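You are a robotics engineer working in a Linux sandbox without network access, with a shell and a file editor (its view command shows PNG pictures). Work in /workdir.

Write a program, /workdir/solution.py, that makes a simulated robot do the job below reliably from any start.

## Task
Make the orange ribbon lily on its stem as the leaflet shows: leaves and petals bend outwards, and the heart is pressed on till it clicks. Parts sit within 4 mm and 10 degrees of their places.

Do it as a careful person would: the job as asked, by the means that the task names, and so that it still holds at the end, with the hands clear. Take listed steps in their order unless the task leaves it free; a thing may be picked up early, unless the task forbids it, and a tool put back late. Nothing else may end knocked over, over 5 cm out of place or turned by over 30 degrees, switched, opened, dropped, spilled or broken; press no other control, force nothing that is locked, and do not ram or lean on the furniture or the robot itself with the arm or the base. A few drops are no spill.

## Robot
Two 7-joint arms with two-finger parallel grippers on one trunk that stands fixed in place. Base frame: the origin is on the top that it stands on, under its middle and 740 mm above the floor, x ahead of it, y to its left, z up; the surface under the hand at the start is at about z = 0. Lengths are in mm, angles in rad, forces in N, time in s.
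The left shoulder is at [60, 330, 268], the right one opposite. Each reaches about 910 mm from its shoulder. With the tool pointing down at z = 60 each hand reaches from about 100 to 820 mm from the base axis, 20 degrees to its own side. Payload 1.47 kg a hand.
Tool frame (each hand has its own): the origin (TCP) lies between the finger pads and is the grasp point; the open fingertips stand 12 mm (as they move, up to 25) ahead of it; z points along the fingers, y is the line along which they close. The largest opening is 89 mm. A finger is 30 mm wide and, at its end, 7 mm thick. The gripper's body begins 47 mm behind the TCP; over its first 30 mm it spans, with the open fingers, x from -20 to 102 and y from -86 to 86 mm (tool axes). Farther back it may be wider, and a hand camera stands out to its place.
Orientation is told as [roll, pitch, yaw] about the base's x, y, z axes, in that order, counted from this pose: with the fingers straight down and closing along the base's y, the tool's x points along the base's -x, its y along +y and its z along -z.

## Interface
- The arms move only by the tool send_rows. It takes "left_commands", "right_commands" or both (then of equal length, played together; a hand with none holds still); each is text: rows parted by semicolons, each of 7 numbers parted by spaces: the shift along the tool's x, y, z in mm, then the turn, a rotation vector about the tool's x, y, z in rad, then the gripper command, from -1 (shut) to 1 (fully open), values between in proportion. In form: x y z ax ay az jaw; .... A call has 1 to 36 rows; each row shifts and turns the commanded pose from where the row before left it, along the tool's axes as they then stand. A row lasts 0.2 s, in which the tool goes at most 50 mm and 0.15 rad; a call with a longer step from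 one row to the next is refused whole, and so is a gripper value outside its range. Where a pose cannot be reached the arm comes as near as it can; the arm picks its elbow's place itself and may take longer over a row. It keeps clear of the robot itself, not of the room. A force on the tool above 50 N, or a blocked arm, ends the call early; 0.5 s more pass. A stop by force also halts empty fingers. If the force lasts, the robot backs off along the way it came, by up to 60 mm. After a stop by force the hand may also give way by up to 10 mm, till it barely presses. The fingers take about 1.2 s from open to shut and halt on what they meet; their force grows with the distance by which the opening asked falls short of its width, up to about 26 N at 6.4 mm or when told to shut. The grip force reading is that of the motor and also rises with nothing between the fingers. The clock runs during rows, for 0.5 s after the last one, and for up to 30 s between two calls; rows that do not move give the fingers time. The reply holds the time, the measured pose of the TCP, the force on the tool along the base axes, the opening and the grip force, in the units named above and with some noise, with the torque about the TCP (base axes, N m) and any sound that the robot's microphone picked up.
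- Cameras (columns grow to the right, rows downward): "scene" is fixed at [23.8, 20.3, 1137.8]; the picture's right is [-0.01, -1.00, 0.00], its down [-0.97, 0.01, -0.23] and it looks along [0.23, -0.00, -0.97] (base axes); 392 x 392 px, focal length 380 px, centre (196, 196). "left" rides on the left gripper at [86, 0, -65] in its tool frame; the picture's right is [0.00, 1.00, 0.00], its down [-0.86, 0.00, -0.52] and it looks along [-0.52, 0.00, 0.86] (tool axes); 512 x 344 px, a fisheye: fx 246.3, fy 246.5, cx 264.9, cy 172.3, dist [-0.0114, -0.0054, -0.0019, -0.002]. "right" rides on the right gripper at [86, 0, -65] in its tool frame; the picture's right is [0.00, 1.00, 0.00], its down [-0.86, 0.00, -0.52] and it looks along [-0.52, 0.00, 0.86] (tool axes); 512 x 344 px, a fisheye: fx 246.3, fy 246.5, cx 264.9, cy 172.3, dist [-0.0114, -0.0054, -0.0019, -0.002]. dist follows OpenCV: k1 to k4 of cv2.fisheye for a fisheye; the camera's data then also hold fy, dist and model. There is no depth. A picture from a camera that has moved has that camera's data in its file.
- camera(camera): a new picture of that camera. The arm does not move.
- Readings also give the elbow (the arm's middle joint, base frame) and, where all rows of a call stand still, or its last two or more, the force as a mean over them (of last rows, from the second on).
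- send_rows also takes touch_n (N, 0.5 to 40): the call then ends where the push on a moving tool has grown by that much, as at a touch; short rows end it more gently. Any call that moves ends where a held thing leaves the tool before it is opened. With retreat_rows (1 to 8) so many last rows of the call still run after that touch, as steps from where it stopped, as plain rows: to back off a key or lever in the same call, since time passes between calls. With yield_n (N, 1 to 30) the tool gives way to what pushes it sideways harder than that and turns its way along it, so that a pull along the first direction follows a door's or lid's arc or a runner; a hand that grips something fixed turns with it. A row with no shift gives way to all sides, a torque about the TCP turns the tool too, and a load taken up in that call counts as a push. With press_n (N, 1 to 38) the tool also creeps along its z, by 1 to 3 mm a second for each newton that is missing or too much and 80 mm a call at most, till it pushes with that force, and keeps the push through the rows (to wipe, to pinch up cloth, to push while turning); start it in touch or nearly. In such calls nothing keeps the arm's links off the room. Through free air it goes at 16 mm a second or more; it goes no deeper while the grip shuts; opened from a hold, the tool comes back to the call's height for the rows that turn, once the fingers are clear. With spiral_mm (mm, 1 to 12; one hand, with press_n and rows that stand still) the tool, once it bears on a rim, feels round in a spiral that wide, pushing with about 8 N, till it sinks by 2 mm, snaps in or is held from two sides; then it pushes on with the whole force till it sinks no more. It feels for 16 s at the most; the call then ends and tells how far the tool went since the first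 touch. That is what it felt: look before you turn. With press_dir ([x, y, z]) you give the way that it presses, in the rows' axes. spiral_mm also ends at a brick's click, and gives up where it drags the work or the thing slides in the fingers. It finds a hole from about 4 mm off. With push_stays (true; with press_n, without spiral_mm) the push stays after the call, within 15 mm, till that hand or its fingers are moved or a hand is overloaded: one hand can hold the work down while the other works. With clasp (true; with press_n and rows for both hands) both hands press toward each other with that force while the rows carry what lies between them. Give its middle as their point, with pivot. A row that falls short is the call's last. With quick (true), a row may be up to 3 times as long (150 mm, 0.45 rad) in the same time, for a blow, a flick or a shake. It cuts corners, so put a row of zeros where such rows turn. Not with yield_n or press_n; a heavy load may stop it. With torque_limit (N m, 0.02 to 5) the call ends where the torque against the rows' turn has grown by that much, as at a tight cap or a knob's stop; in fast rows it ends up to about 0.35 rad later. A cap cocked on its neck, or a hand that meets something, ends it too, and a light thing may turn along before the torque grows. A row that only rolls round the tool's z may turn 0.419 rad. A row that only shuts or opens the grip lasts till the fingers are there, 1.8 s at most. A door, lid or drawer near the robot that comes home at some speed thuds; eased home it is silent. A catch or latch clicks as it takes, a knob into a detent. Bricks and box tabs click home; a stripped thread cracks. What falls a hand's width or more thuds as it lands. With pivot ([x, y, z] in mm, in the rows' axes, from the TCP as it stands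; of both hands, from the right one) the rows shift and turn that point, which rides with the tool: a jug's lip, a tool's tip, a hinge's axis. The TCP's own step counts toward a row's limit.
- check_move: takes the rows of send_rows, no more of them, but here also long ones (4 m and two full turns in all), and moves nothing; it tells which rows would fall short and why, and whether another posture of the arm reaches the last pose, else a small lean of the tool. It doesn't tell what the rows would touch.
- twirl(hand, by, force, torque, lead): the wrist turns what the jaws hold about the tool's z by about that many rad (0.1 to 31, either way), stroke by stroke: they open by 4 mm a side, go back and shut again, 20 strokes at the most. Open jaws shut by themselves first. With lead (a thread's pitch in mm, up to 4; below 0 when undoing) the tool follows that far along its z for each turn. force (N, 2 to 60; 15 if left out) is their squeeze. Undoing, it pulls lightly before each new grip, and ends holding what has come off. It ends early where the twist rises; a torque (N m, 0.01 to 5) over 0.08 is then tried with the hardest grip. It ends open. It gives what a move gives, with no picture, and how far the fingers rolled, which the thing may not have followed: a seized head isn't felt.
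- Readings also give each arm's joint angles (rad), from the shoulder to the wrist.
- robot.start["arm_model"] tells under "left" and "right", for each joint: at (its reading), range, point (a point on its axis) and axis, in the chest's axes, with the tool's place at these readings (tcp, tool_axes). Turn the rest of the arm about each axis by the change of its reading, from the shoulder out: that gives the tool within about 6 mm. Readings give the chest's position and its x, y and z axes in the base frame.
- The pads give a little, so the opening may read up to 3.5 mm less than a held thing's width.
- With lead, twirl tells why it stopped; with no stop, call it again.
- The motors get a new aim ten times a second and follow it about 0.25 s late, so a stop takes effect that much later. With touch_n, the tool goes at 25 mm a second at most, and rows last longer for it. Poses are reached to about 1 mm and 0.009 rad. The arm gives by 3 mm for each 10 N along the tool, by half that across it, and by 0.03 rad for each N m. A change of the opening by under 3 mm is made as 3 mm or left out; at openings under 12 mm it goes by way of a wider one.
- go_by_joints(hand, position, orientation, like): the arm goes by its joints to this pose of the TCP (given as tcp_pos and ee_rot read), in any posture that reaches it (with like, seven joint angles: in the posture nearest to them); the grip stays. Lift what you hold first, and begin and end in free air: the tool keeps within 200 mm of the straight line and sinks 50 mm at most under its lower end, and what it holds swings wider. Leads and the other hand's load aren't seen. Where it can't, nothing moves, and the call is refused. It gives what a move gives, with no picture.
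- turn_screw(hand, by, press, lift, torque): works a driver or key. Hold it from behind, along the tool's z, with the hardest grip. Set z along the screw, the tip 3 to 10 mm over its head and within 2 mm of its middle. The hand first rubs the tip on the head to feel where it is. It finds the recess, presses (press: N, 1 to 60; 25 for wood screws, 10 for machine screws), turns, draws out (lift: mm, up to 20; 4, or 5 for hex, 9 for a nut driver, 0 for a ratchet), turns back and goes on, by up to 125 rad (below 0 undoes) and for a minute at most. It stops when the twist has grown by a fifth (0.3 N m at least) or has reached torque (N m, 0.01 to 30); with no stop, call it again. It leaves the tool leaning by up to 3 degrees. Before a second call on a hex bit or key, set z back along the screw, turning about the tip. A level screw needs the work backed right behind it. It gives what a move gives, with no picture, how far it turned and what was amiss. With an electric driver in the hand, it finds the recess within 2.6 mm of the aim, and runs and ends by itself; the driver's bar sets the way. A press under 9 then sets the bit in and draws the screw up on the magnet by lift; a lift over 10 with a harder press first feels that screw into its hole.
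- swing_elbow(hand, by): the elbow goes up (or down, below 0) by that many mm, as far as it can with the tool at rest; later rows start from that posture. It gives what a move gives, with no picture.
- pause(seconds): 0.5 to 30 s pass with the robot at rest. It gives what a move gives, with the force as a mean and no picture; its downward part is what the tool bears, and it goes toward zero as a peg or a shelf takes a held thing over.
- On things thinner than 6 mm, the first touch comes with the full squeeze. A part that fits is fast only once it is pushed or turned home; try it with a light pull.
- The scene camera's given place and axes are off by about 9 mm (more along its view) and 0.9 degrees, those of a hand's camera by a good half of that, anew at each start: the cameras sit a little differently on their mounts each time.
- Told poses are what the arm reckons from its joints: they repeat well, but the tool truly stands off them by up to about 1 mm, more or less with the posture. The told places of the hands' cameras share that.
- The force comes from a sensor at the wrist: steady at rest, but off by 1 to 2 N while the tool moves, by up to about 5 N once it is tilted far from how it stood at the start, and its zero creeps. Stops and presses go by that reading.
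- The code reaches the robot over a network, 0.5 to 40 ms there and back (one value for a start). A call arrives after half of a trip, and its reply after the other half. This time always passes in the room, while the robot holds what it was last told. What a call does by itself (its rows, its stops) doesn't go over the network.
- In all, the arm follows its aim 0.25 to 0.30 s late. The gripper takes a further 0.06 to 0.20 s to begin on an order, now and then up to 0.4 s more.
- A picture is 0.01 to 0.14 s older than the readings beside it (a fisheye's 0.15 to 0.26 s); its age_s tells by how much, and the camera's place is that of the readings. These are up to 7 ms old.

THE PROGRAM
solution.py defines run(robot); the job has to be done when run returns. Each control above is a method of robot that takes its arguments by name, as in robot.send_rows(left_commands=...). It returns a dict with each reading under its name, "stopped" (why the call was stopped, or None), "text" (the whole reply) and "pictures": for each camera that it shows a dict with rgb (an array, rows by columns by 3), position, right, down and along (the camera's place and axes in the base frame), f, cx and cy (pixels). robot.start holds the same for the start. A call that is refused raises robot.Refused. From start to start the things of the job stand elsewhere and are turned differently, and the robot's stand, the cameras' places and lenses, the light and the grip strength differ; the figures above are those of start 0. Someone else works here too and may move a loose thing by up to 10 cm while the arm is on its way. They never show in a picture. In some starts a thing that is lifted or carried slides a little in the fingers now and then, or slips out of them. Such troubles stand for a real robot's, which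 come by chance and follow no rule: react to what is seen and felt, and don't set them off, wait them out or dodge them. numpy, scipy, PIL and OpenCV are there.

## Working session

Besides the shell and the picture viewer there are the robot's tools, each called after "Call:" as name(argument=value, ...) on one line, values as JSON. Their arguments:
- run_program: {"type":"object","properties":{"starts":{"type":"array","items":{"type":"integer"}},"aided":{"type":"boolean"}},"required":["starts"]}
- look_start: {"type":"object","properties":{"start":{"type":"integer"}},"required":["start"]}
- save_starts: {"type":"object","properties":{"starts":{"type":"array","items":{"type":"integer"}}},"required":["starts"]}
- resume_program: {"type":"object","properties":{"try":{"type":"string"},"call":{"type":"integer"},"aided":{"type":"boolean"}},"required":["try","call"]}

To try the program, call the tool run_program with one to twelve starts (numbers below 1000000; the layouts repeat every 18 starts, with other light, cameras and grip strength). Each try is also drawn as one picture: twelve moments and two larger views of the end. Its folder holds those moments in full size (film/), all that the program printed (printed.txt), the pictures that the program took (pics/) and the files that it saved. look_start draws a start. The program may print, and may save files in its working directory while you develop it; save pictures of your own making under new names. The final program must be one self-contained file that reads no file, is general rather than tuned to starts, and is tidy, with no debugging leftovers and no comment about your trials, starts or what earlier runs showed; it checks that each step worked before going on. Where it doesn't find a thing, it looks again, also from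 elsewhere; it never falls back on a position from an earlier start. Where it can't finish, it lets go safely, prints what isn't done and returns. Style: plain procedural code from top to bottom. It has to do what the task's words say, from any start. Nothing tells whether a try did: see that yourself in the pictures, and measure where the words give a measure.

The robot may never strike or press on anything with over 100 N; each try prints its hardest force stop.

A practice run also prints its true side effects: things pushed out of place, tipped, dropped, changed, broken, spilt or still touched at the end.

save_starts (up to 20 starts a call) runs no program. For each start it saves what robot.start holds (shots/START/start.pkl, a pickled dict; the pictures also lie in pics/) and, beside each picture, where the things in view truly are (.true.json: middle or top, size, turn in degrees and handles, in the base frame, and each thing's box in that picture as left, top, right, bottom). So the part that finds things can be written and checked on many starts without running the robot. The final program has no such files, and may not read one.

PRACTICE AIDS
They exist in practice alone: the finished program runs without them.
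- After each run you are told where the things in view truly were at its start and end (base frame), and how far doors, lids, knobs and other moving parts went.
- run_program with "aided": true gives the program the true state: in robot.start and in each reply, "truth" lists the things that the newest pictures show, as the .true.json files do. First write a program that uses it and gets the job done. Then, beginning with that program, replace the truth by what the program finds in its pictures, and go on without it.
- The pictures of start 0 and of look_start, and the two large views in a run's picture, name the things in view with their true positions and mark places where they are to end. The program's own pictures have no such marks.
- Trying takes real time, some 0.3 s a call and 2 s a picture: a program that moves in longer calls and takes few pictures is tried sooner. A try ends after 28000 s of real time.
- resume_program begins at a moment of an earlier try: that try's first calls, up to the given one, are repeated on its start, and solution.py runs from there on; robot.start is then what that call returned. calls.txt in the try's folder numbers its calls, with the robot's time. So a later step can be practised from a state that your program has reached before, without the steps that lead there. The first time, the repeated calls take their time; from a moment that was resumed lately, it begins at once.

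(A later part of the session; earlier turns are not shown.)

```bash
cd /workdir; cat src/a_math.py src/b_mesh.py src/c_shapes.py
```

```text
import functools
import itertools

import cv2
import numpy as np
from scipy import ndimage
from scipy.interpolate import CubicSpline
from scipy.sparse.csgraph import connected_components
from scipy.spatial import cKDTree
from scipy.spatial.transform import Rotation

HANDS = ("left", "right")
X, Y, Z = np.eye(3)
DOWN = np.diag([-1.0, 1.0, -1.0])


# ---------------------------------------------------------------- poses (4 x 4 matrices, mm and rad)

def unit(v):
    return v / (np.linalg.norm(v, axis=-1, keepdims=True) + 1e-12)


def turn(vector):
    return Rotation.from_rotvec(vector).as_matrix()


def turn_vector(R):
    return Rotation.from_matrix(R).as_rotvec()


def pose(p=(0, 0, 0), R=np.eye(3)):
    T = np.eye(4)
    T[:3, :3], T[:3, 3] = R, p
    return T


def spin(axis, degrees):
    return pose(R=turn(axis * np.radians(degrees)))


def inverse(T):
    return pose(-T[:3, :3].T @ T[:3, 3], T[:3, :3].T)


def apply(T, points):
    return np.asarray(points) @ T[:3, :3].T + T[:3, 3]


def shifted(T, by):
    return pose(T[:3, 3] + by, T[:3, :3])


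def frame(p, z, x):
    """The pose at p whose z axis is z and whose x axis lies as near to x as it can."""
    z = unit(np.asarray(z, float))
    y = unit(np.cross(z, x))
    return pose(p, np.column_stack([np.cross(y, z), y, z]))


def gap(A, B):
    """Distance in mm and angle in degrees between two poses."""
    angle = np.linalg.norm(turn_vector(A[:3, :3].T @ B[:3, :3]))
    return np.linalg.norm(A[:3, 3] - B[:3, 3]), np.degrees(angle)


def angle_about(axis, a, b):
    """The turn about the axis that takes the direction a to the direction b."""
    flat = np.sum(a * b, -1) - np.sum(a * axis, -1) * np.sum(b * axis, -1)
    return np.arctan2(np.sum(np.cross(a, b) * axis, -1), flat)


def times(R, v):
    return (R @ v[..., None])[..., 0]


# ---------------------------------------------------------------- meshes

PLAIN, RED, GREEN, BLACK, CLAY = range(5)


def loft(loops, paint, closed=True):
    """The skin over a row of loops of points; closed ones run counter-clockwise and are capped."""
    loops = np.array(loops, float)
    n, m = loops.shape[:2]
    index = np.arange(n * m).reshape(n, m)
    if closed:
        index = np.column_stack([index, index[:, 0]])
    a, b, c, d = (k.ravel() for k in (index[:-1, :-1], index[:-1, 1:], index[1:, 1:], index[1:, :-1]))
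    faces = [np.column_stack([a, b, c]), np.column_stack([a, c, d])]
    if closed:
        fan = np.column_stack([np.zeros(m - 2, int), np.arange(1, m - 1), np.arange(2, m)])
        faces += [fan[:, ::-1], fan + (n - 1) * m]
    faces = np.vstack(faces)
    return loops.reshape(-1, 3), faces, np.full(len(faces), paint)


def oblong(x, y, half_x, half_y, z):
    return [[x + i * half_x, y + j * half_y, z] for i, j in ((1, -1), (1, 1), (-1, 1), (-1, -1))]


def box(low, high, paint=PLAIN):
    (x, y, _), (half_x, half_y, _) = np.add(low, high) / 2, np.subtract(high, low) / 2
    return loft([oblong(x, y, half_x, half_y, z) for z in (low[2], high[2])], paint)


def polygon(radius, z, corners, phase=0.0):
    angle = 2 * np.pi * (np.arange(corners) + phase) / corners
    return np.column_stack([radius * np.cos(angle), radius * np.sin(angle), np.full(corners, z)])


def lathe(profile, paint, corners=24, phase=0.0):
    return loft([polygon(radius, z, corners, phase) for radius, z in profile], paint)


def mark(loop, paint=PLAIN):
    """A flat patch, such as the mouth of a hole."""
    m = len(loop)
    faces = np.column_stack([np.zeros(m - 2, int), np.arange(1, m - 1), np.arange(2, m)])
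    return np.array(loop, float), faces, np.full(m - 2, paint)


def placed(T, piece):
    return apply(T, piece[0]), piece[1], piece[2]


def mesh(pieces):
    """Join pieces, and list each edge with the faces on its two sides."""
    first = np.cumsum([0] + [len(piece[0]) for piece in pieces])
    V = np.vstack([piece[0] for piece in pieces])
    F = np.vstack([piece[1] + k for piece, k in zip(pieces, first)])
    paint = np.concatenate([piece[2] for piece in pieces])
    normal = unit(np.cross(V[F[:, 1]] - V[F[:, 0]], V[F[:, 2]] - V[F[:, 0]]))
    pairs = np.sort(F[:, [0, 1, 1, 2, 2, 0]].reshape(-1, 2), 1)
    key = pairs[:, 0] * len(V) + pairs[:, 1]
    one = np.unique(key, return_index=True)[1]
    other = len(key) - 1 - np.unique(key[::-1], return_index=True)[1]
    sides = np.column_stack([one, other]) // 3
    crease = np.sum(normal[sides[:, 0]] * normal[sides[:, 1]], 1) < 0.62
    return dict(V=V, F=F, paint=paint, normal=normal, centroid=V[F].mean(1), edges=pairs[one], sides=sides,
                rim=one == other, crease=crease, middle=(V.min(0) + V.max(0)) / 2)


# ---------------------------------------------------------------- the shapes of the things

PARTS = (["long leaf"] * 2 + ["short leaf"] * 2 + ["large ring", "small ring"] + ["wide petal"] * 6
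         + ["upright petal"] * 4 + ["heart"])
# Length, bend at the root and at the tip in degrees, and half widths at the stations along the midrib.
STATIONS = (0, 0.1, 0.28, 0.5, 0.72, 0.9, 1)
BLADES = {"long leaf": (87.4, 25.9, 69.3, (2.6, 7.9, 12.15, 13.2, 9.96, 4.56, 0.53)),
          "short leaf": (50.8, 39.3, 79.3, (3.25, 6.9, 9.94, 10.6, 8.04, 3.83, 0.68)),
          "wide petal": (65.2, 38.1, 77.4, (3.77, 9.04, 13.9, 15.14, 11.42, 5.27, 0.57)),
          "upright petal": (54.8, 17.9, 32.0, (3.5, 7.57, 11.2, 12.07, 9.14, 4.26, 0.65))}
# Radius, number of slots, their distance from the axis, and the radius of the hole's corners.
RINGS = {"large ring": (22.7, 6, 17.75, 4.9), "small ring": (14.5, 4, 10.2, 4.05)}
BUD = ((5.6, 19.6), (8.6, 23.6), (10.7, 29.6), (11.9, 35.6), (11.4, 38.0), (9.3, 40.0))
RACK_SLOTS = {"wide rack": [(x, y) for x in (-35, 50) for y in (-75, 0, 75)],
              "mixed rack": [(x, y) for x in (-45, 40) for y in (-87, -29, 29, 87)]}
RACK_HALF, RACK_HOLE = (128.0, 115.0), (-102, 0)
TAB, RING_HEIGHT, RACK_HEIGHT = 11.0, 13.0, 14.0
SHAPES = {}


def blade_point(kind, along, across):
    """Points of a blade (along: 0 to 1, across: -1 to 1); its tab stands on the origin and it bends towards x."""
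    length, root, tip, widths = BLADES[kind]
    root, tip = np.radians([root, tip])
    angle = root + (tip - root) * along
    radius = length / (tip - root)
    half = CubicSpline(STATIONS, widths)(along)
    cup = 0.25 * half * np.abs(across) ** 1.8
    x = radius * (np.cos(root) - np.cos(angle)) - cup * np.cos(angle)
    z = radius * (np.sin(angle) - np.sin(root)) + cup * np.sin(angle) + 18.3
    return np.stack(np.broadcast_arrays(x, half * across, z), -1)


def blade_pieces(kind):
    paint = GREEN if "leaf" in kind else RED
    along = (1 - np.cos(np.linspace(0, np.pi, 19))) / 4 + np.linspace(0, 0.5, 19)
    collar = [polygon(size, z, 12) * (2.05, 3.7, 1) for size, z in ((1, TAB), (1, 17.7), (0.4, 19.9))]
    return [loft(blade_point(kind, along[:, None], np.linspace(-1, 1, 7)), paint, False),
            loft(collar, paint), box((-1.25, -3, 0), (1.25, 3, TAB), GREEN)]


def ring_pieces(kind):
    radius, count, distance, hole = RINGS[kind]
    phase = 0.5 if count == 6 else 0
    top = RING_HEIGHT + 0.05
    pieces = [lathe([(radius - 2, 0), (radius, 3.3), (radius, RING_HEIGHT)], GREEN, 36),
              mark(polygon(hole, top, count, phase)), mark(polygon(hole, -0.05, count, phase)[::-1])]
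    return pieces + [placed(spin(Z, 360 / count * k), mark(oblong(distance, 0, 1.6, 3.75, top))) for k in range(count)]


def pot_pieces():
    pieces = [lathe([(48, 0), (58, 33.5), (61.6, 33.5), (61.6, 44.2), (56.7, 44.2), (56.7, 41)], CLAY, 48),
              lathe([(2.7, 41), (2.7, 126.3), (7, 134), (7, 134.8)], GREEN, 16),
              lathe([(4.65, 134.8), (4.65, 147)], GREEN, 6, 0.5), lathe([(3.68, 147), (3.68, 160.7)], GREEN, 4, 0.5),
              lathe([(1.95, 160.7), (1.95, 170.4), (1.15, 171.4)], GREEN, 12)]
    for angle in range(0, 360, 90):
        r, half, bottom, top = (7.2, 4.5, 72.7, 85.45) if angle % 180 else (21, 3.6, 41, 53.7)
        pieces += [placed(spin(Z, angle), piece) for piece in
                   (box((r - half, -6.3, bottom), (r + half, 6.3, top)), mark(oblong(r, 0, 1.9, 3.9, top + 0.05)))]
    return pieces


def rack_pieces(kind):
    top = RACK_HEIGHT + 0.05
    pieces = [loft([oblong(0, 0, *RACK_HALF, z) for z in (0, RACK_HEIGHT)], PLAIN)]
    pieces += [mark(oblong(x, y, 1.9, 3.9, top)) for x, y in RACK_SLOTS[kind]]
    return pieces + [mark(polygon(5.8, top, 16) + (*RACK_HOLE, 0))] * (kind == "mixed rack")


def patches(shape, count=64):
    """A mesh cut down to a few spots of equal area, with their normals and paints."""
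    corners = shape["V"][shape["F"]]
    area = np.linalg.norm(np.cross(corners[:, 1] - corners[:, 0], corners[:, 2] - corners[:, 0]), axis=1) / 2
    area *= shape["paint"] != PLAIN
    face = np.searchsorted(np.cumsum(area), (np.arange(count) + 0.5) / count * area.sum())
    shares = np.random.default_rng(0).dirichlet((2, 2, 2), count)
    sheet = np.isin(face, np.flatnonzero(shape["sheet"]))
    return dict(points=np.einsum("nk,nkd->nd", shares, corners[face]), paint=shape["paint"][face],
                normal=shape["normal"][face] * np.where(sheet, 1, 0.5)[:, None] * area.sum() / count)


def surface_points(shape, spacing):
    """Points all over a mesh, about that far apart."""
    corners = shape["V"][shape["F"]]
    size = np.linalg.norm(corners - np.roll(corners, 1, 1), axis=2).max(1)
    counts = np.ceil(2 * size / spacing).astype(int)
    points = [shape["V"]]
    for count in np.unique(counts):
        shares = np.array([(i, j, count - i - j) for i in range(count + 1) for j in range(count + 1 - i)]) / count
        points.append((shares @ corners[counts == count]).reshape(-1, 3))
    points = np.vstack(points)
    return points[np.unique(np.round(points / spacing), axis=0, return_index=True)[1]]


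def build_shapes():
    pieces = {kind: blade_pieces(kind) for kind in BLADES}
    pieces.update({kind: ring_pieces(kind) for kind in RINGS})
    pieces["heart"] = [lathe([(4.9, 0), (4.9, 20.6)], GREEN, 16), lathe(BUD, RED, 16)]
    pieces["pot"] = pot_pieces()
    pieces.update({kind: rack_pieces(kind) for kind in RACK_SLOTS})
    for kind in pieces:
        shape = SHAPES[kind] = mesh(pieces[kind])
        if kind not in RACK_SLOTS:
            shape["sheet"] = np.arange(len(shape["F"])) < len(pieces[kind][0][1]) * (kind in BLADES)
            shape["points"], shape["patches"] = surface_points(shape, 2.0), patches(shape)
            shape["beads"] = surface_points(shape, 12.0)
            shape["colour"] = np.bincount(shape["patches"]["paint"]).argmax()


def thing_at(kind, T):
    return dict(kind=kind, shape=SHAPES[kind], T=T, home=kind == "pot", failures=0)


def middle_of(thing):
    return apply(thing["T"], thing["shape"]["middle"])


def fingertip(opening):
    """How far the fingertips stand ahead of the TCP: they swing forward as they shut."""
    return np.sqrt(55 ** 2 - (opening / 2 - 9) ** 2) - 30


def gripper_boxes(opening):
    """Low and high corners of the boxes that make up a gripper, in its tool frame; the two fingers come first."""
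    y, tip = opening / 2, fingertip(opening)
    finger = [((-16, y, tip - 38), (16, y + 7, tip)), ((-8, y, tip - 50), (8, y + 13, tip - 11)),
              ((-14, min(y, 10), tip - 75), (14, y + 24, tip - 36)), ((-8, 0, -70), (8, y + 47, tip - 52))]
    boxes = []
    for low, high in finger:
        boxes += [(low, high), ((low[0], -high[1], low[2]), (high[0], -low[1], high[2]))]
    boxes += [((-22, -53, -80), (29, 53, -46)), ((-38, -53, -150), (38, 53, -70)), ((-59, -16, -117), (0, 16, -79)),
              ((70, -17, -97), (112, 17, -56)), ((0, -12, -150), (100, 12, -85)), ((-42, -56, -280), (42, 42, -150))]
    return np.array(boxes, float)
```

```bash
cd /workdir; cat src/d_vision.py src/e_arms.py src/f_room.py
```

```text
# ---------------------------------------------------------------- pictures, and fitting meshes to their edges

EDGE_BIAS = 0.2


def project(view, points):
    """Pixels of points of the base frame in a fisheye picture."""
    P = (points - view["camera"][:3, 3]) @ view["camera"][:3, :3]
    r = np.hypot(P[..., 0], P[..., 1]) + 1e-9
    angle = np.arctan2(r, P[..., 2])
    scale = angle * np.polyval(view["lens"], np.minimum(angle, 1.4) ** 2) / r
    return P[..., :2] * scale[..., None] * view["focal"] + view["centre"]


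def rays(view, pixels):
    """Directions in the base frame along which these pixels look."""
    xy = (np.asarray(pixels, float) - view["centre"]) / view["focal"]
    r = np.linalg.norm(xy, axis=-1) + 1e-9
    angle = r
    for _ in range(5):
        angle = r / np.polyval(view["lens"], np.minimum(angle, 1.4) ** 2)
    P = np.concatenate([xy * (np.sin(angle) / r)[..., None], np.cos(angle)[..., None]], -1)
    return P @ view["camera"][:3, :3].T


def sample(image, pixels):
    pixels = pixels.astype(np.float32)
    return cv2.remap(image, pixels[..., 0], pixels[..., 1], cv2.INTER_LINEAR, borderMode=cv2.BORDER_REPLICATE)


def pixel_index(view, points):
    """Row and column of the pixels that show these points; points out of the picture land on its border."""
    height, width = view["rgb"].shape[:2]
    pixels = np.clip(project(view, points) + 0.5, 0, (width - 1, height - 1)).astype(int)
    return pixels[..., 1], pixels[..., 0]


def ramp(value, low, high):
    return np.clip((value - low) / (high - low), 0, 1)


def paints(rgb):
    """For each paint, how much every pixel looks like it."""
    r, g, b = cv2.GaussianBlur(rgb, (0, 0), 0.6).transpose(2, 0, 1)
    red = ramp((r - 2 * g + b) / (r + g + 12), 0.07, 0.2) * ramp(r - g, 10, 22)
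    light = np.maximum(r, g)
    ground = cv2.GaussianBlur(cv2.morphologyEx(light, cv2.MORPH_CLOSE, np.ones((15, 15))), (0, 0), 2)
    dark = ramp(light / (ground + 1), 0.72, 0.5) * (1 - red)
    black = np.maximum(ramp(light, 80, 50) * (1 - red), dark)
    green = np.maximum(ramp((g - np.maximum(r, b)) / (g + 12), 0.06, 0.2), 0.85 * dark)
    return np.dstack([0 * r, red, green, black, ramp((r - g) / (r + g + 12), 0.1, 0.2)]).astype(np.float32)


def inside_picture(view, pixels):
    height, width = view["rgb"].shape[:2]
    return (np.all((pixels > 3) & (pixels < (width - 4, height - 4)), -1)
            & (np.linalg.norm(pixels - view["centre"], axis=-1) < 248))


def crossings(eye, points, triangles):
    """For each line of sight through a point: does it cross a triangle at all, and does it before the point?"""
    if not len(triangles) or not len(points):
        return np.zeros(len(points), bool), np.zeros(len(points), bool)
    P, corners = points - eye, triangles - eye
    axis = unit(unit(P).mean(0))
    cone = np.arccos(np.clip((unit(P) @ axis).min(), -1, 1))
    ways = unit(corners)
    span = np.linalg.norm(ways - np.roll(ways, 1, 1), axis=2).max(1)
    corners = corners[np.arccos(np.clip(ways @ axis, -1, 1)).min(1) < cone + 1.2 * span]
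    planes = np.cross(corners, np.roll(corners, -1, 1))
    planes /= np.sum(planes[:, 0] * corners[:, 2], 1)[:, None, None] + 1e-9
    u, v, w = (P @ planes[:, k].T for k in range(3))
    crossed = (u > 0) & (v > 0) & (w > 0)
    before = u + v + w > 1 + 0.8 / np.linalg.norm(P, axis=1)[:, None]
    return crossed.any(1), (crossed & before).any(1)


def triangles_of(things):
    return np.concatenate([np.zeros((0, 3, 3))] + [apply(T, shape["V"])[shape["F"]] for shape, T in things])


def outline(shape, T, view, cover, spacing):
    """Visible points on the edges of a mesh: in its frame, with their outward directions in the picture, and paints."""
    eye = view["camera"][:3, 3]
    facing = np.sum(shape["normal"] * (apply(inverse(T), eye) - shape["centroid"]), 1) > 0
    a, b = facing[shape["sides"]].T
    chosen = shape["rim"] | (a != b) | (shape["crease"] & a & b)
    ends = shape["V"][shape["edges"][chosen]]
    face = np.where(a, *shape["sides"].T)[chosen]
    pixels = project(view, apply(T, ends))
    length = np.linalg.norm(pixels[:, 1] - pixels[:, 0], axis=1) + 1e-6
    total = np.cumsum(length)
    along = np.arange(spacing / 2, total[-1], spacing)
    k = np.searchsorted(total, along)
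    way = ends[k, 1] - ends[k, 0]
    points = ends[k, 1] - way * ((total[k] - along) / length[k])[:, None]
    world = apply(T, points)
    out = unit(np.cross(way @ T[:3, :3].T, world - eye))
    out *= np.sign(np.sum(out * (world - apply(T, shape["centroid"][face[k]])), 1))[:, None]
    pixels = project(view, world)
    keep = inside_picture(view, pixels)
    backed, hidden = crossings(eye, world + 0.15 * out, triangles_of([(shape, T)]))
    keep &= ~hidden
    keep[keep] = ~crossings(eye, (world + 0.4 * out)[keep], cover)[1]
    tangent = unit(project(view, apply(T, points + 0.05 * unit(way))) - pixels)
    normal = tangent[:, ::-1] * (1, -1)
    normal *= np.sign(np.sum(normal * (project(view, world + 0.1 * out) - pixels), 1))[:, None]
    paint = np.where(backed, PLAIN, shape["paint"][face[k]])
    return points[keep], normal[keep], paint[keep]


def find_edges(view, pixels, normal, paint, reach):
    """Along each normal the likeliest edge within reach: its offset in pixels, and how much to trust it."""
    steps = np.arange(-reach - 2, reach + 2.1, 0.5)
    line = pixels[:, None] + steps[:, None] * normal[:, None]
    side = normal[:, None, ::-1] * (0.7, -0.7)
    colour = (sample(view["rgb"], line + side) + sample(view["rgb"], line - side)) / 2
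    slope = np.linalg.norm(colour[:, 4:] - colour[:, :-4] + colour[:, 3:-1] - colour[:, 1:-3], axis=2)
    rows = np.arange(len(pixels))
    painted = np.dstack([sample(view["paint"][..., :4], line), sample(view["paint"][..., 4], line)])[rows, :, paint]
    leaves = np.clip(painted[:, :-8] - painted[:, 8:], 0, 1)
    before, middle, after = slope[:, 1:-3], slope[:, 2:-2], slope[:, 3:-1]
    trust = np.where(paint[:, None] == PLAIN, 0.5, 0.15 + 0.85 * leaves) * middle / (middle + 40)
    trust *= (middle >= before) & (middle > after) & (middle > 12)
    k = np.argmax(trust * np.exp(-0.5 * (steps[4:-4] / (0.7 * reach)) ** 2), 1)
    before, middle, after = before[rows, k], middle[rows, k], after[rows, k]
    fraction = np.clip(0.5 * (before - after) / (before - 2 * middle + after - 1e-6), -0.5, 0.5)
    return steps[4:-4][k] + 0.5 * fraction, trust[rows, k]


def fit(things, views, reaches, gives, standing=()):
    """Move the things till their edges lie on those in the pictures.

    Each give tells how far a thing may turn about and shift along the base axes (degrees, mm). Every camera may be off
    by its view's slack. Returns for each thing and view the number of edge points that were found and looked for."""
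    count = 6 * len(things)
    stiffness = 1 / np.concatenate([*(np.r_[np.radians(give[:3]), give[3:]] for give in gives),
                                    np.repeat([view["slack"] for view in views], 3)]) ** 2
    total = np.zeros(len(stiffness))
    views = [dict(view) for view in views]
    fixed = triangles_of([(thing["shape"], thing["T"]) for thing in standing])
    seen = np.zeros((len(things), len(views), 2))
    for reach in reaches:
        H, slope = np.diag(stiffness), -stiffness * total
        for i, thing in enumerate(things):
            rest = triangles_of([(rest["shape"], rest["T"]) for rest in things if rest is not thing])
            for j, view in enumerate(views):
                cover = np.concatenate([fixed, rest, view["cover"]])
                points, normal, paint = outline(thing["shape"], thing["T"], view, cover, max(1.5, reach / 1.5))
                if not len(points):
                    seen[i, j] = 0
                    continue
                world = apply(thing["T"], points)
                pixels = project(view, world)
                gradient = np.sum((project(view, world + 0.01 * np.eye(3)[:, None]) - pixels) * normal, 2).T / 0.01
                offset, trust = find_edges(view, pixels - EDGE_BIAS * normal * (paint > 0)[:, None], normal, paint, reach)
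                spread = max(0.4, reach / 3)
                weight = trust / (1 + (offset / spread) ** 2) ** 2 / spread ** 2
                if "focus" in thing:
                    weight /= 1 + (np.linalg.norm(points - thing["focus"], axis=1) / 30) ** 4
                J = np.hstack([np.cross(world - middle_of(thing), gradient), gradient, -gradient])
                rows = np.r_[6 * i:6 * i + 6, count + 3 * j:count + 3 * j + 3]
                H[np.ix_(rows, rows)] += J.T @ (J * weight[:, None])
                slope[rows] += J.T @ (weight * offset)
                seen[i, j] = np.sum((np.abs(offset) < 0.8) & (trust > 0.1)), len(points)
        step = np.linalg.solve(H, slope)
        total += step
        for thing, change in zip(things, step[:count].reshape(-1, 6)):
            middle = middle_of(thing)
            thing["T"] = pose(middle + change[3:], turn(change[:3])) @ pose(-middle) @ thing["T"]
        for view, change in zip(views, step[count:].reshape(-1, 3)):
            view["camera"] = shifted(view["camera"], change)
    if DEBUG: LAST[:] = views
    return seen


def support(seen):
    """The share of a thing's edge points that were found in the pictures."""
    found, sought = seen.reshape(-1, 2).sum(0)
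    return found / (sought + 5)


def silhouette(view, triangles, grow=0):
    """The pixels that these triangles cover."""
    image = np.zeros(view["rgb"].shape[:2], np.uint8)
    ahead = unit(triangles - view["camera"][:3, 3]) @ view["camera"][:3, 2] > 0.15
    for corners in np.round(8 * project(view, triangles[ahead.all(1)])).astype(np.int32):
        cv2.fillConvexPoly(image, corners, 1, shift=3)
    return cv2.dilate(image, cv2.getStructuringElement(cv2.MORPH_ELLIPSE, (2 * grow + 1,) * 2)) > 0


# ---------------------------------------------------------------- the arms' joints and bulk

ARMS = {}
TRUNK, ELBOW, WRIST, GRIPPER = 7, 8, 12, 16


def read_arms(start):
    chest = np.array(start["chest position"], float)
    for hand in HANDS:
        told = start["arm_model"][hand]
        ARMS[hand] = dict(at=np.array(told["at"]), range=np.array(told["range"]), axis=unit(np.array(told["axis"])),
                          point=np.array(told["point"]) + chest,
                          tool=frame(np.array(told["tcp"]) + chest, told["tool_axes"][2], told["tool_axes"][0]))


def link_motions(hand, joints):
    """For many postures, how each link has turned and shifted since the start."""
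    arm = ARMS[hand]
    R, p = np.eye(3)[None], np.zeros((1, 3))
    motions = []
    for axis, point, angle in zip(arm["axis"], arm["point"], (joints - arm["at"]).T):
        step = turn(angle[:, None] * axis)
        R, p = R @ step, p + times(R, point - step @ point)
        motions.append((R, p))
    return motions


def cone_turns(axis, a, b, cosine):
    """Both turns about the axis after which the scalar product of a and b has this value."""
    along_a, along_b = np.sum(a * axis, -1), np.sum(b * axis, -1)
    size = np.linalg.norm(np.cross(axis, a), axis=-1) * np.linalg.norm(np.cross(axis, b), axis=-1)
    with np.errstate(invalid="ignore"):
        spread = np.arccos((cosine - along_a * along_b) / (size + 1e-12))
    middle = angle_about(axis, a, b)
    return np.concatenate([middle + spread, middle - spread])


def postures(hand, T):
    """The joint angles that put the tool at T, in closed form for a fan of angles of the last joint."""
    arm = ARMS[hand]
    a, p = arm["axis"], arm["point"]
    G = T @ inverse(arm["tool"])
    t7 = np.linspace(*arm["range"][6], 90) - arm["at"][6]
    R6 = G[:3, :3] @ turn(-t7[:, None] * a[6])
    reach = apply(G, p[6]) + R6 @ (p[4] - p[6]) - p[1]
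    fore, upper = p[4] - p[3], p[1] - p[3]
    t4 = cone_turns(a[3], fore, upper, (fore @ fore + upper @ upper - np.sum(reach ** 2, 1)) / 2)
    keep = np.flatnonzero(np.isfinite(t4))
    t4, t7, R6, reach = t4[keep], t7[keep % 90], R6[keep % 90], unit(reach[keep % 90])
    if not len(keep):
        return np.zeros((0, 7))
    R4 = turn(t4[:, None] * a[3])
    bent = unit(R4 @ fore - upper)
    normal = unit(np.cross(bent, reach))
    R3 = turn(normal * angle_about(normal, bent, reach)[:, None])
    swing = cone_turns(reach, times(R3, R4 @ a[4]), R6 @ a[5], 0.0)
    keep = np.flatnonzero(np.isfinite(swing))
    if not len(keep):
        return np.zeros((0, 7))
    rows = keep % len(t4)
    R3 = turn(reach[rows] * swing[keep, None]) @ R3[rows]
    wrist = (R3 @ R4[rows]).transpose(0, 2, 1) @ R6[rows]
    t5 = angle_about(a[4], a[5], wrist @ a[5])
    t6 = -angle_about(a[5], a[4], a[4] @ wrist)
    t2 = np.nan_to_num(cone_turns(a[1], a[2], a[0], R3 @ a[2] @ a[0]))
    R3, R2 = np.concatenate([R3, R3]), turn(t2[:, None] * a[1])
    t1 = angle_about(a[0], R2 @ a[2], R3 @ a[2])
    t3 = -angle_about(a[2], a[0] @ R2, a[0] @ R3)
    joints = np.column_stack([t1, t2, t3, np.tile(np.column_stack([t4[rows], t5, t6, t7[rows]]), (2, 1))])
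    joints = (joints + arm["at"] + np.pi) % (2 * np.pi) - np.pi
    return joints[np.all((joints > arm["range"][:, 0]) & (joints < arm["range"][:, 1]), 1)]


def tool_poses(hand, joints):
    R, p = link_motions(hand, joints)[6]
    T = np.tile(np.eye(4), (len(joints), 1, 1))
    T[:, :3, :3], T[:, :3, 3] = R, p
    return T @ ARMS[hand]["tool"]


def hand_balls(opening):
    y, tip = opening / 2, fingertip(opening)
    balls = [((0, 0, -247), 62), ((0, 0, -190), 58), ((0, 0, -135), 58), ((-45, 0, -98), 28), ((55, 0, -115), 40),
             ((91, 0, -78), 33)]
    finger = [((0, 24, -95), 45), ((3, 28, -62), 35), ((0, y + 30, tip - 66), 22), ((0, y + 10, tip - 50), 22),
              ((0, y + 5, tip - 26), 18), ((8, y + 4, tip - 8), 12), ((-8, y + 4, tip - 8), 12)]
    return balls + finger + [((x, -y, z), radius) for (x, y, z), radius in finger]


def arm_balls(hand, joints):
    """Centres and radii of balls that cover the arm from its foot to the fingertips and the load, for many postures."""
    arm = ARMS[hand]
    shoulder, upper, elbow, wrist = arm["point"][1:5]
    forearm = arm["axis"][4] * np.sign(arm["axis"][4] @ (wrist - elbow))
    rise = arm["axis"][2] * np.sign(arm["axis"][2] @ (elbow - shoulder))
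    balls = [(0, shoulder * (1, 1, share), 70) for share in (0.1, 0.4, 0.7)]
    balls += [(1, shoulder + rise * along, 75) for along in (0, 90, 180, 270)] + [(2, elbow, 90)]
    balls += [(3, wrist - forearm * back, radius) for back, radius in ((300, 70), (230, 60), (160, 55), (90, 60), (0, 70))]
    carried = hand_balls(STATE[hand]["opening"])
    if STATE[hand]["load"]:
        part, grip = STATE[hand]["load"]
        carried = hand_balls(reading(hand, "opening")) + [(p, 9) for p in apply(grip, part["shape"]["beads"])]
    balls += [(6, apply(arm["tool"], p), radius) for p, radius in carried]
    links, points, radii = map(np.array, zip(*balls))
    R, p = (np.stack(np.broadcast_arrays(*motion), 1)[:, links] for motion in zip(*link_motions(hand, joints)))
    return times(R, points) + p, radii.astype(float)


# ---------------------------------------------------------------- room to move

SOLIDS = {}
FIXED = ("stand", "pole", "camera", "left flange", "left foot", "right flange", "right foot")


def box_distance(points, low, high):
    """Distance from a box, negative inside it."""
    beyond = np.maximum(np.subtract(low, points), np.subtract(points, high))
    return np.linalg.norm(np.maximum(beyond, 0), axis=-1) + np.minimum(beyond.max(-1), 0)


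def solid_distance(points, names=None):
    """Distance from the nearest solid. Solids are boxes, or upright cylinders round a box where they have a radius."""
    nearest = np.full(points.shape[:-1], np.inf)
    for name in SOLIDS if names is None else names:
        T, low, high, radius = SOLIDS[name]
        local = apply(inverse(T), points)
        if radius:
            flat = box_distance(local[..., :2], low[:2], high[:2])
            local, low, high = np.stack([flat, local[..., 2]], -1), (-1000, low[2]), (radius, high[2])
        nearest = np.minimum(nearest, box_distance(local, low, high))
    return nearest


def set_up_room(start):
    """What is there before anything has been seen: the top, the robot's mounts, and a layer not yet looked into."""
    SOLIDS.clear()
    SOLIDS["table"] = pose(), (-2000, -2000, -100), (2000, 2000, 0), 0
    SOLIDS["stand"] = pose(), (-100, 0, 0), (0, 0, 110), 60
    SOLIDS["pole"] = pose(), (-150, -35, 0), (15, 35, 1200), 0
    SOLIDS["camera"] = pose(start["pictures"]["scene"]["position"]), (-90, -90, -40), (90, 90, 100), 0
    for hand in HANDS:
        foot = pose(ARMS[hand]["point"][1] * (1, 1, 0))
        SOLIDS[f"{hand} flange"] = foot, (0, 0, 0), (0, 0, 14), 65
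        SOLIDS[f"{hand} foot"] = foot, (0, 0, 0), (0, 0, 150), 48
    SOLIDS["unknown"] = pose(), (170, -2000, 0), (2000, 2000, 200), 0


def ball_gaps(centres, radii, others, other_radii):
    """For each posture, the least gap between two sets of balls."""
    squares = (np.sum(centres ** 2, -1)[..., None] + np.sum(others ** 2, -1)[:, None]
               - 2 * centres @ others.transpose(0, 2, 1))
    return (np.sqrt(np.maximum(squares, 0)) - radii[:, None] - other_radii).min((1, 2))


def arm_room(hand, joints, last=None, alone=False, obstacles=None):
    """For many postures, the room of the arm's balls up to a last one: to the solids, the other arm and a tree of
    obstacle points, and to the arm itself."""
    centres, radii = arm_balls(hand, joints)
    others, other_radii = arm_balls(other(hand), joints_now(other(hand))[None])
    moving, standing = slice(TRUNK - 2, last), slice(3 if alone else None)
    names = [name for name in SOLIDS if hand not in name and (name != "flower" or obstacles is None)]
    distance = solid_distance(centres[:, moving], names)
    if obstacles is not None:
        distance = np.minimum(distance, obstacles.query(centres[:, moving], distance_upper_bound=130)[0])
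    mutual = ball_gaps(centres[:, moving], radii[moving], others[:, standing], other_radii[standing])
    own = ball_gaps(centres[:, WRIST:], radii[WRIST:], centres[:, :TRUNK], radii[:TRUNK])
    return np.minimum((distance - radii[moving]).min(1), mutual), own


def joint_slack(hand, joints):
    limits = ARMS[hand]["range"]
    return np.minimum(joints - limits[:, 0], limits[:, 1] - joints).min(1)


def good_postures(hand, T, alone=False):
    """The postures for a tool pose that keep the arm clear, with their costs, the best first."""
    joints = postures(hand, T)
    if not len(joints):
        return joints, np.zeros(0)
    slack, (room, own) = joint_slack(hand, joints), arm_room(hand, joints, GRIPPER, alone)
    centres = arm_balls(hand, joints)[0]
    across = np.maximum(0, 80 - side(hand) * centres[:, TRUNK:GRIPPER, 1]).mean(1)
    cost = (2 - centres[:, ELBOW - 1, 2] / 300 + across / 40 + 10 * np.maximum(0, 0.35 - slack)
            + np.maximum(0, 50 - own) / 15 + np.maximum(0, 40 - room) / 10 + 0.2 * np.abs(joints[:, 2])
            + 0.5 * np.maximum(0, abs(joints[:, 4]) - 1.5) + 0.3 * np.maximum(0, np.abs(joints[:, 0]) - 1.8)
            + 4 * np.maximum(0, 0.75 - joints[:, 3]))
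    order = [k for k in np.argsort(cost) if room[k] > 8 and own[k] > 0 and slack[k] > 0.08]
    return joints[order], cost[order]
```

```bash
cd /workdir; cat src/g_motion.py src/h_sight.py src/k_route.py
```

```text
# ---------------------------------------------------------------- moving the arms

STATE = {}
FULL_OPENING = 89.0


def other(hand):
    return HANDS[1 - HANDS.index(hand)]


def side(hand):
    return 1 - 2 * HANDS.index(hand)


def reading(hand, name):
    return np.array(STATE["reply"][f"{hand}_{name}"], float)


def joints_now(hand):
    return reading(hand, "joint angles")


def tcp_now(hand):
    return pose(reading(hand, "tcp_pos"), Rotation.from_euler("xyz", reading(hand, "ee_rot")).as_matrix() @ DOWN)


def tool_of(hand, tcp):
    """The frame between the finger pads, which lies a little off the told TCP."""
    return shifted(tcp @ pose(STATE[hand]["offset"]), STATE[hand]["shift"])


def tcp_of(hand, tool):
    return shifted(tool @ pose(-STATE[hand]["offset"]), -STATE[hand]["shift"])


def tool_now(hand):
    return tool_of(hand, tcp_now(hand))


def aim(hand):
    return tool_of(hand, STATE[hand]["aim"])


def mount(hand):
    """The camera in the frame between the finger pads."""
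    return pose(-STATE[hand]["offset"]) @ STATE[hand]["told mount"] @ STATE[hand]["error"]


def rows_through(hand, poses, step, angle=0.14):
    rows, here = [], STATE[hand]["aim"]
    for T in poses:
        T = tcp_of(hand, T)
        way, rotation = T[:3, 3] - here[:3, 3], turn_vector(here[:3, :3].T @ T[:3, :3])
        count = int(max(1, np.ceil(np.linalg.norm(way) / step), np.ceil(np.linalg.norm(rotation) / angle)))
        for k in range(count):
            rows.append(np.r_[way @ here[:3, :3] @ turn(rotation * k / count), rotation] / count)
        here = T
    return rows, here


def commands(hand, rows):
    jaw = 2 * STATE[hand]["opening"] / FULL_OPENING - 1
    return {f"{hand}_commands": "; ".join(" ".join(f"{value:.6f}" for value in (*row, jaw)) for row in rows)}


def reachable(hand, *poses):
    rows, _ = rows_through(hand, poses, 150, 0.5)
    return "every row" in STATE["robot"].check_move(**commands(hand, rows))["text"]


def move(hand, *poses, step=40, still=2, **options):
    """Go through the poses on straight lines and come to rest; tell whether the last one was reached."""
    rows, end = rows_through(hand, poses, step)
    rows += [np.zeros(6)] * still
    for first in range(0, len(rows), 36):
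        STATE["reply"] = STATE["robot"].send_rows(**commands(hand, rows[first:first + 36]), **options)
        if STATE["reply"]["stopped"]:
            break
    distance, angle = gap(tcp_now(hand), end)
    arrived = not STATE["reply"]["stopped"] and distance < 9 and angle < 4
    STATE[hand]["aim"] = end if arrived else tcp_now(hand)
    carry(hand)
    return arrived


def carry(hand):
    """Keep the known pose of a held part with the hand; one that has slipped out is somewhere underneath."""
    if STATE[hand]["load"]:
        part, grip = STATE[hand]["load"]
        part["T"] = tool_now(hand) @ grip
        if reading(hand, "opening") < 0.5:
            if DEBUG: note('   SLIPPED OUT', part['kind'], middle_of(part))
            STATE[hand]["load"] = None
            part["T"] = shifted(part["T"], (15 - middle_of(part)[2]) * Z)


def set_opening(hand, opening):
    STATE[hand]["opening"] = float(np.clip(opening, 0, FULL_OPENING))
    move(hand, still=4)


def swing(hand, T, joints):
    """Go to a pose by the joints, in a given posture."""
    tcp = tcp_of(hand, T)
    if DEBUG: before = joints_now(hand)
    try:
        STATE["reply"] = STATE["robot"].go_by_joints(
            hand=hand, position=tcp[:3, 3].tolist(), like=joints.tolist(),
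            orientation=Rotation.from_matrix(tcp[:3, :3] @ DOWN).as_euler("xyz").tolist())
    except STATE["robot"].Refused:
        if DEBUG: SWINGS.append((hand, joints_now(hand), joints, None, joints_now(other(hand))))
        return False
    if DEBUG: SWINGS.append((hand, before, joints, joints_now(hand), joints_now(other(hand))))
    arrived = gap(tcp_now(hand), tcp)[0] < 5
    STATE[hand]["aim"] = tcp if arrived else tcp_now(hand)
    carry(hand)
    return arrived


def begin(robot):
    STATE.update({"robot": robot, "reply": robot.start, "arm costs": {}, "chance": np.random.default_rng(0), "stale": False})
    read_arms(robot.start)
    set_up_room(robot.start)
    for hand in HANDS:
        STATE[hand] = dict(aim=tcp_now(hand), opening=FULL_OPENING, offset=np.zeros(3), shift=np.zeros(3), error=pose(),
                           load=None)
        STATE[hand]["told mount"] = inverse(tcp_now(hand)) @ told_camera(robot.start["pictures"][hand])


# ---------------------------------------------------------------- taking pictures, and calibrating the cameras

def told_camera(picture):
    return frame(picture["position"], picture["along"], picture["right"])


def gripper_triangles(tool, opening, grow=0.5):
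    pieces = [box(low - grow, high + grow) for low, high in gripper_boxes(opening)]
    return np.concatenate([apply(tool, V)[F] for V, F, _ in pieces])


def settle(view):
    """Work out where the camera and its gripper were, by the calibration as it stands."""
    state = STATE[view["hand"]]
    view["camera"] = shifted(view["told"] @ state["error"], state["shift"])
    view["tool"] = view["camera"] @ inverse(mount(view["hand"]))
    view["cover"] = np.concatenate([gripper_triangles(view["tool"], view["opening"])[:12 * 9], view["other gripper"]])
    rows, columns = np.indices(view["rgb"].shape[:2])
    coloured = (view["paint"][..., RED] > 0.5) | (view["paint"][..., GREEN] > 0.9)
    view["open"] = inside_picture(view, np.dstack([columns, rows])) & (coloured | ~silhouette(view, view["cover"], 2))


def look(hand):
    picture = STATE["robot"].camera(camera=hand)["pictures"][hand]
    rgb = picture["rgb"].astype(np.float32)
    view = dict(hand=hand, rgb=rgb, paint=paints(rgb), told=told_camera(picture), slack=0.25,
                opening=reading(hand, "opening"), lens=np.r_[picture["dist"][::-1], 1],
                focal=np.array([picture["f"], picture["fy"]]), centre=np.array([picture["cx"], picture["cy"]]))
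    view["other gripper"] = gripper_triangles(tool_now(other(hand)), reading(other(hand), "opening"), 1.0)
    settle(view)
    return view


def features(view):
    bright = (cv2.GaussianBlur(view["rgb"].max(2), (0, 0), 1.5) > 62).astype(np.uint8)
    square = np.ones((13, 13), np.uint8)
    mask = cv2.erode(cv2.morphologyEx(bright, cv2.MORPH_CLOSE, square), square)
    sift = cv2.SIFT_create(contrastThreshold=0.01, enable_precise_upscale=True)
    spots, codes = sift.detectAndCompute(cv2.cvtColor(view["rgb"].astype(np.uint8), cv2.COLOR_RGB2GRAY), mask)
    keep = [k for k, spot in enumerate(spots) if spot.size < 7]
    ways = rays(view, [spots[k].pt for k in keep])
    return ways, np.sqrt(codes[keep] / codes[keep].sum(1, keepdims=True))


def matched_rays(views):
    """Pairs of views, and pairs of rays of theirs that look at the same spot."""
    found = [features(view) for view in views]
    pairs, ways = [], []
    for i, (a, codes_a) in enumerate(found):
        for j, (b, codes_b) in enumerate(found[:i]):
            alike = codes_a @ codes_b.T
            alike[np.abs(unit(np.cross(views[j]["camera"][:3, 3] - views[i]["camera"][:3, 3], a)) @ b.T) > 0.07] = 0
            second, best = np.sqrt(2 - 2 * np.clip(np.sort(alike, 1)[:, -2:].T, 0, 1))
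            partner = alike.argmax(1)
            good = (best < 0.62 * second) & (best < 0.33) & (alike.argmax(0)[partner] == np.arange(len(a)))
            pairs += [(i, j)] * good.sum()
            ways.append(np.stack([a[good], b[partner[good]]], 1))
    return np.array(pairs), np.concatenate(ways)


def ray_misses(eyes, ways):
    """By how many pixels each pair of rays misses each other."""
    planes = np.cross((eyes[:, 1] - eyes[:, 0])[:, None], ways)
    return 246 * np.sum(planes[:, 0] * ways[:, 1], 1) / np.linalg.norm(planes, axis=(1, 2))


def meeting_points(eyes, ways):
    """Where pairs of rays meet; those that cross too flatly are left out."""
    base, normal = eyes[:, 1] - eyes[:, 0], np.cross(ways[:, 0], ways[:, 1])
    sine = np.sum(normal ** 2, 1)
    along = np.sum(np.cross(base, ways[:, 1]) * normal, 1) / (sine + 1e-9)
    return (eyes[:, 0] + along[:, None] * ways[:, 0])[(sine > 0.04) & (along > 60) & (along < 900)]


def calibrate(views):
    """Find how each camera sits on its hand and how each arm stands to the other; return the spots seen in the room."""
    pairs, ways = matched_rays(views)
    cameras = np.array([view["camera"] for view in views])
    gives = np.r_[np.tile([0.03] * 3 + [15] * 3 + [2] * 3, 2), np.tile([0.001] * 3 + [0.5] * 3, len(views))]
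    effect = np.zeros((len(views), 6, len(gives)))
    for k, view in enumerate(views):
        first = 9 * HANDS.index(view["hand"])
        effect[k, :, first:first + 6] = np.kron(np.eye(2), cameras[k, :3, :3])
        effect[k, 3:, first + 6:first + 9] = np.eye(3)
        effect[k, :, 18 + 6 * k:24 + 6 * k] = np.eye(6)

    def moved(changes):
        turned = times(turn(changes[..., :3].reshape(-1, 3)), ways.reshape(-1, 3))
        return cameras[pairs, :3, 3] + changes[..., 3:], turned.reshape(ways.shape)

    values = np.zeros(len(gives))
    for spread in (5, 3, 2, 1, 0.5, 0.4, 0.3, 0.3):
        changes = (effect @ values)[pairs]
        miss = ray_misses(*moved(changes))
        slopes = np.array([ray_misses(*moved(changes + nudge)) - miss for nudge in 1e-5 * np.eye(12).reshape(12, 2, 6)])
        J = np.einsum("kn,nkp->np", slopes / 1e-5, effect[pairs].reshape(len(pairs), 12, -1))
        weight = 0.5 / (1 + (miss / spread) ** 2) ** 2 / spread ** 2
        values -= np.linalg.solve(J.T @ (J * weight[:, None]) + np.diag(gives ** -2.0),
                                  J.T @ (weight * miss) + values / gives ** 2)
    eyes, turned = moved((effect @ values)[pairs])
    good = np.abs(ray_misses(eyes, turned)) < 0.6
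    for hand, found in zip(HANDS, values[:18].reshape(2, 9)):
        STATE[hand]["error"] = STATE[hand]["error"] @ pose(found[3:6], turn(found[:3]))
        STATE[hand]["shift"] = STATE[hand]["shift"] + found[6:]
    for view, change in zip(views, values[18:].reshape(-1, 6)):
        view["told"] = pose(view["told"][:3, 3] + change[3:], turn(change[:3]) @ view["told"][:3, :3])
        settle(view)
    return meeting_points(eyes[good], turned[good])


def find_fingers(hand, views):
    """Measure where the fingers truly are on the hand; they look the same in all its pictures."""
    opening = views[0]["opening"]
    shape = mesh([box(np.maximum(low, (-15, -99, -99)), high, BLACK) for low, high in gripper_boxes(opening)[:4]])
    shape["crease"][:] = False
    knuckles = gripper_triangles(pose(), opening, 1.5)[12 * 4:12 * 9]
    fingers = dict(shape=shape, T=pose())
    own = [dict(view, camera=mount(hand), cover=knuckles, slack=0.01) for view in views]
    fit([fingers], own, (8, 6, 6, 4, 4, 3, 2, 2), [(0.01, 0.01, 0.01, 3, 3, 3)])
    STATE[hand]["offset"] = STATE[hand]["offset"] + fingers["T"][:3, 3]
    for view in views:
        settle(view)


# ---------------------------------------------------------------- ways through the room

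LEVERS = np.array([600, 600, 400, 450, 250, 250, 110])


def gripper_of(hand):
    """A gripper as a thing that stands in the way and in the view."""
    opening = round(float(reading(hand, "opening")))
    shape = mesh([box(low - 0.7, high + 0.7) for low, high in gripper_boxes(opening)])
    return dict(kind="gripper", shape=dict(shape, points=gripper_points(opening)), T=tool_now(hand))


def in_the_way(hand):
    load = STATE[hand]["load"] or [None]
    return [thing for thing in THINGS if thing is not load[0]] + [gripper_of(other(hand))]


def room_at(hand, tools):
    """For these tool poses, the room round the gripper and its load."""
    things = in_the_way(hand)
    room = np.concatenate([clearance(tools[k:k + 4], round(float(reading(hand, "opening"))), things, -99)
                           for k in range(0, len(tools), 4)])
    if STATE[hand]["load"]:
        part, grip = STATE[hand]["load"]
        for k, T in enumerate(tools):
            points = apply(T @ grip, part["shape"]["points"][::3])
            nearest = cKDTree(points_of(things, points.mean(0))).query(points)[0].min()
            room[k] = min(room[k], nearest, solid_distance(points, [name for name in SOLIDS if name != "flower"]).min())
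    return room


def line_posture(hand, start, joints, end):
    """The posture in which a straight move ends, or None if the arm can't make it or would come too near to things."""
    distance, angle = gap(start, end)
    rotation = turn_vector(start[:3, :3].T @ end[:3, :3])
    way = np.array([pose(start[:3, 3] + share * (end - start)[:3, 3], start[:3, :3] @ turn(share * rotation))
                    for share in np.linspace(0, 1, int(distance / 20 + angle / 8) + 3)])
    track = [joints]
    for T in way[1:]:
        choices = postures(hand, T)
        if not len(choices):
            return None
        track.append(choices[np.linalg.norm(choices - track[-1], axis=1).argmin()])
        if np.abs(track[-1] - track[-2]).max() > 0.5:
            return None
    room, own = arm_room(hand, np.array(track), GRIPPER)
    if room.min() < min(10, room[0] - 2) or own.min() < min(-10, own[0] - 2):
        return None
    room = room_at(hand, way)
    return track[-1] if room.min() > min(15, 0.7 * room[0] - 0.5, 0.7 * room[-1] - 0.5) else None


def lead(hand, T, joints, obstacles):
    """A straight way from a pose near to things out into free air: its end, and the posture there."""
    best = arm_room(hand, joints[None], obstacles=obstacles)[0][0], T, joints
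    for length, way in itertools.product((30, 60, 100), (Z, -T[:3, 2], unit(Z - T[:3, 2]))):
        if best[0] > 18:
            break
        end = shifted(T, length * way)
        posture = line_posture(hand, T, joints, end)
        if posture is not None:
            room = arm_room(hand, posture[None], obstacles=obstacles)[0][0]
            best = (room, end, posture) if room > best[0] + 3 else best
    return best[1:]


def find_way(hand, start, end, obstacles, shunned):
    """Postures between which the joints can run straight from one posture to another, or None. Two trees of such
    runs grow from both ends till they meet."""
    def room_in(joints):
        room, own = arm_room(hand, joints, obstacles=obstacles)
        return np.min([room, own + 10, 200 * joint_slack(hand, joints), 100 * joints[:, 3] - 15], 0)

    ends = np.array([start, end])
    cramped = room_in(ends) - 2

    def run_on(a, b):
        way = np.linspace(a, b, int(np.linalg.norm((b - a) * LEVERS) / 22) + 2)
        needed = np.minimum(22, (cramped + 50 * np.linalg.norm(way[:, None] - ends, axis=2)).min(1))
        free = room_in(way) > needed
        for joints in shunned:
            free &= np.linalg.norm(way - joints, axis=1) > 0.25
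        return (b, True) if free.all() else (way[max(free.argmin() - 3, 0)], False)

    def grow(tree, target):
        branch = min(tree, key=lambda branch: np.linalg.norm((branch[-1] - target) * LEVERS))
        reached, arrived = run_on(branch[-1], target)
        tree.append(branch + [reached])
        return arrived

    trees, target = ([[start]], [[end]]), start
    for attempt in range(200):
        grow(trees[attempt % 2], target)
        if grow(trees[1 - attempt % 2], trees[attempt % 2][-1][-1]):
            stations, way = trees[0][-1] + trees[1][-1][-2::-1], [start]
            while len(stations) > 1:
                k = next(k for k in range(len(stations) - 1, 0, -1) if k == 1 or run_on(stations[0], stations[k])[1])
                stations = stations[k:]
                way.append(stations[0])
            return way
        target = start + (end - start) * STATE["chance"].random()
        target += STATE["chance"].normal(0, min(0.25 + attempt / 60, 1.0), 7)
    return None


def swing_on(hand, start, end, T=None):
    """Run the joints straight to a posture, in legs in which the tool stays near its straight line; return None, or
    else the posture that wasn't reached."""
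    tools = tool_poses(hand, np.linspace(start, end, 9))
    track, span = tools[:, :3, 3], np.abs(end - start).max()
    astray = np.linalg.norm(track - np.linspace(track[0], track[-1], 9), axis=1).max()
    if astray < 120 and track[:, 2].min() > min(track[0, 2], track[-1, 2]) - 30:
        if swing(hand, tools[-1] if T is None else T, end):
            return None if np.abs(joints_now(hand) - end).max() < 0.3 else end
        if span < 0.4 or np.abs(joints_now(hand) - start).max() > 0.3:
            return end
    middle = (start + end) / 2
    failed = swing_on(hand, start, middle)
    return swing_on(hand, middle, end, T) if failed is None else failed


def travel(hand, T, joints):
    """Go out into free air, over by the joints and in again to a pose, in a given posture."""
    things = [thing for thing in in_the_way(hand)[:-1] if "beads" in thing["shape"]]
    obstacles = cKDTree(np.vstack([(0, 0, -1000), *(apply(thing["T"], thing["shape"]["points"][::3]) for thing in things)]))
    entry, posture = lead(hand, T, joints, obstacles)
    shunned = []
    for _ in range(3):
        start = lead(hand, aim(hand), joints_now(hand), obstacles)[0]
        if gap(start, aim(hand))[0] > 1:
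            move(hand, start, step=25)
        way = find_way(hand, joints_now(hand), posture, obstacles, shunned)
        if way is None:
            if DEBUG: note('   no path', hand, joints_now(hand), posture, arm_room(hand, np.array([joints_now(hand), posture]), obstacles=obstacles))
            return False
        for k in range(1, len(way)):
            failed = swing_on(hand, way[k - 1], way[k], entry if k == len(way) - 1 else None)
            if failed is not None:
                shunned.append(failed)
                break
        else:
            return move(hand, T, step=25)
    return False


def go(hand, T, onward=()):
    """Go to a pose in free air, and tell whether that worked and the onward poses are in reach from there."""
    choices, costs = good_postures(hand, onward[-1] if len(onward) else T)
    if not len(choices):
        return False
    distance, angle = gap(aim(hand), T)
    posture = line_posture(hand, aim(hand), joints_now(hand), T) if distance < 200 and angle < 45 else None
    if posture is not None and np.any((np.abs(choices - posture).max(1) < 0.5) & (costs < costs[0] + 1.5)):
        if reachable(hand, T, *onward) and move(hand, T):
            return True
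    tried, there = [], good_postures(hand, T)[0]
    for joints in choices[np.argsort(costs + 0.25 * np.linalg.norm(choices - joints_now(hand), axis=1))]:
        if len(there) and len(tried) < 3 and all(np.abs(joints - earlier).max() > 0.6 for earlier in tried):
            posture = there[np.linalg.norm(there - joints, axis=1).argmin()]
            if np.abs(posture - joints).max() < 0.9:
                tried.append(joints)
                if travel(hand, T, posture) and (not len(onward) or reachable(hand, *onward)):
                    return True
    return False


def park(hand):
    resting = pose((230, 520 * side(hand), 400), turn(Z * 0.7 * side(hand)) @ DOWN)
    return gap(aim(hand), resting)[0] < 5 or go(hand, resting)


def look_at(hand, points, distance, elevations, earlier=(), handy=None):
    """Take a picture of these points from a free side, unlike the earlier views; None if the hand gets to none."""
    target = points.mean(0)
    sights = np.array([apply(spin(Z, azimuth) @ spin(Y, -elevation), X)
                       for azimuth in range(0, 360, 15) for elevation in elevations])
    things = in_the_way(hand)
    cover = triangles_of([(thing["shape"], thing["T"]) for thing in things if thing["kind"] not in RACK_SLOTS])
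    cost = np.array([8 * crossings(target + distance * sight, points + 4 * sight, cover)[1].mean() for sight in sights])
    for view in earlier:
        sine = np.linalg.norm(np.cross(sights, unit(view["camera"][:3, 3] - target)), axis=1)
        cost += 8 * np.maximum(0, 0.8 - sine) / len(earlier) ** 0.5
    rolls = np.array([spin(Z, roll) @ inverse(mount(hand)) for roll in range(0, 360, 30)])
    tools = np.concatenate([frame(target + distance * sight, -sight, np.cross(sight, Z)) @ rolls for sight in sights])
    handy = aim(hand) if handy is None else handy
    turning = np.arccos(np.clip((np.einsum("nij,ij->n", tools[:, :3, :3], handy[:3, :3]) - 1) / 2, -1, 1))
    cost = np.repeat(cost, len(rolls)) + 0.7 * turning + 0.5 * lean_cost(tools)
    order = np.argsort(cost)[:400]
    order = order[clearance(tools[order], round(float(reading(hand, "opening"))), things, 20) > 20]
    options = []
    for k in order:
        if len(options) > 3 and cost[k] > sorted(options)[1][0] - 0.5:
            break
        posture_costs = good_postures(hand, tools[k])[1]
        if len(posture_costs):
            options.append((cost[k] + posture_costs[0], k))
    for _, k in sorted(options)[:6]:
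        if go(hand, tools[k]):
            return look(hand)
    return None
```

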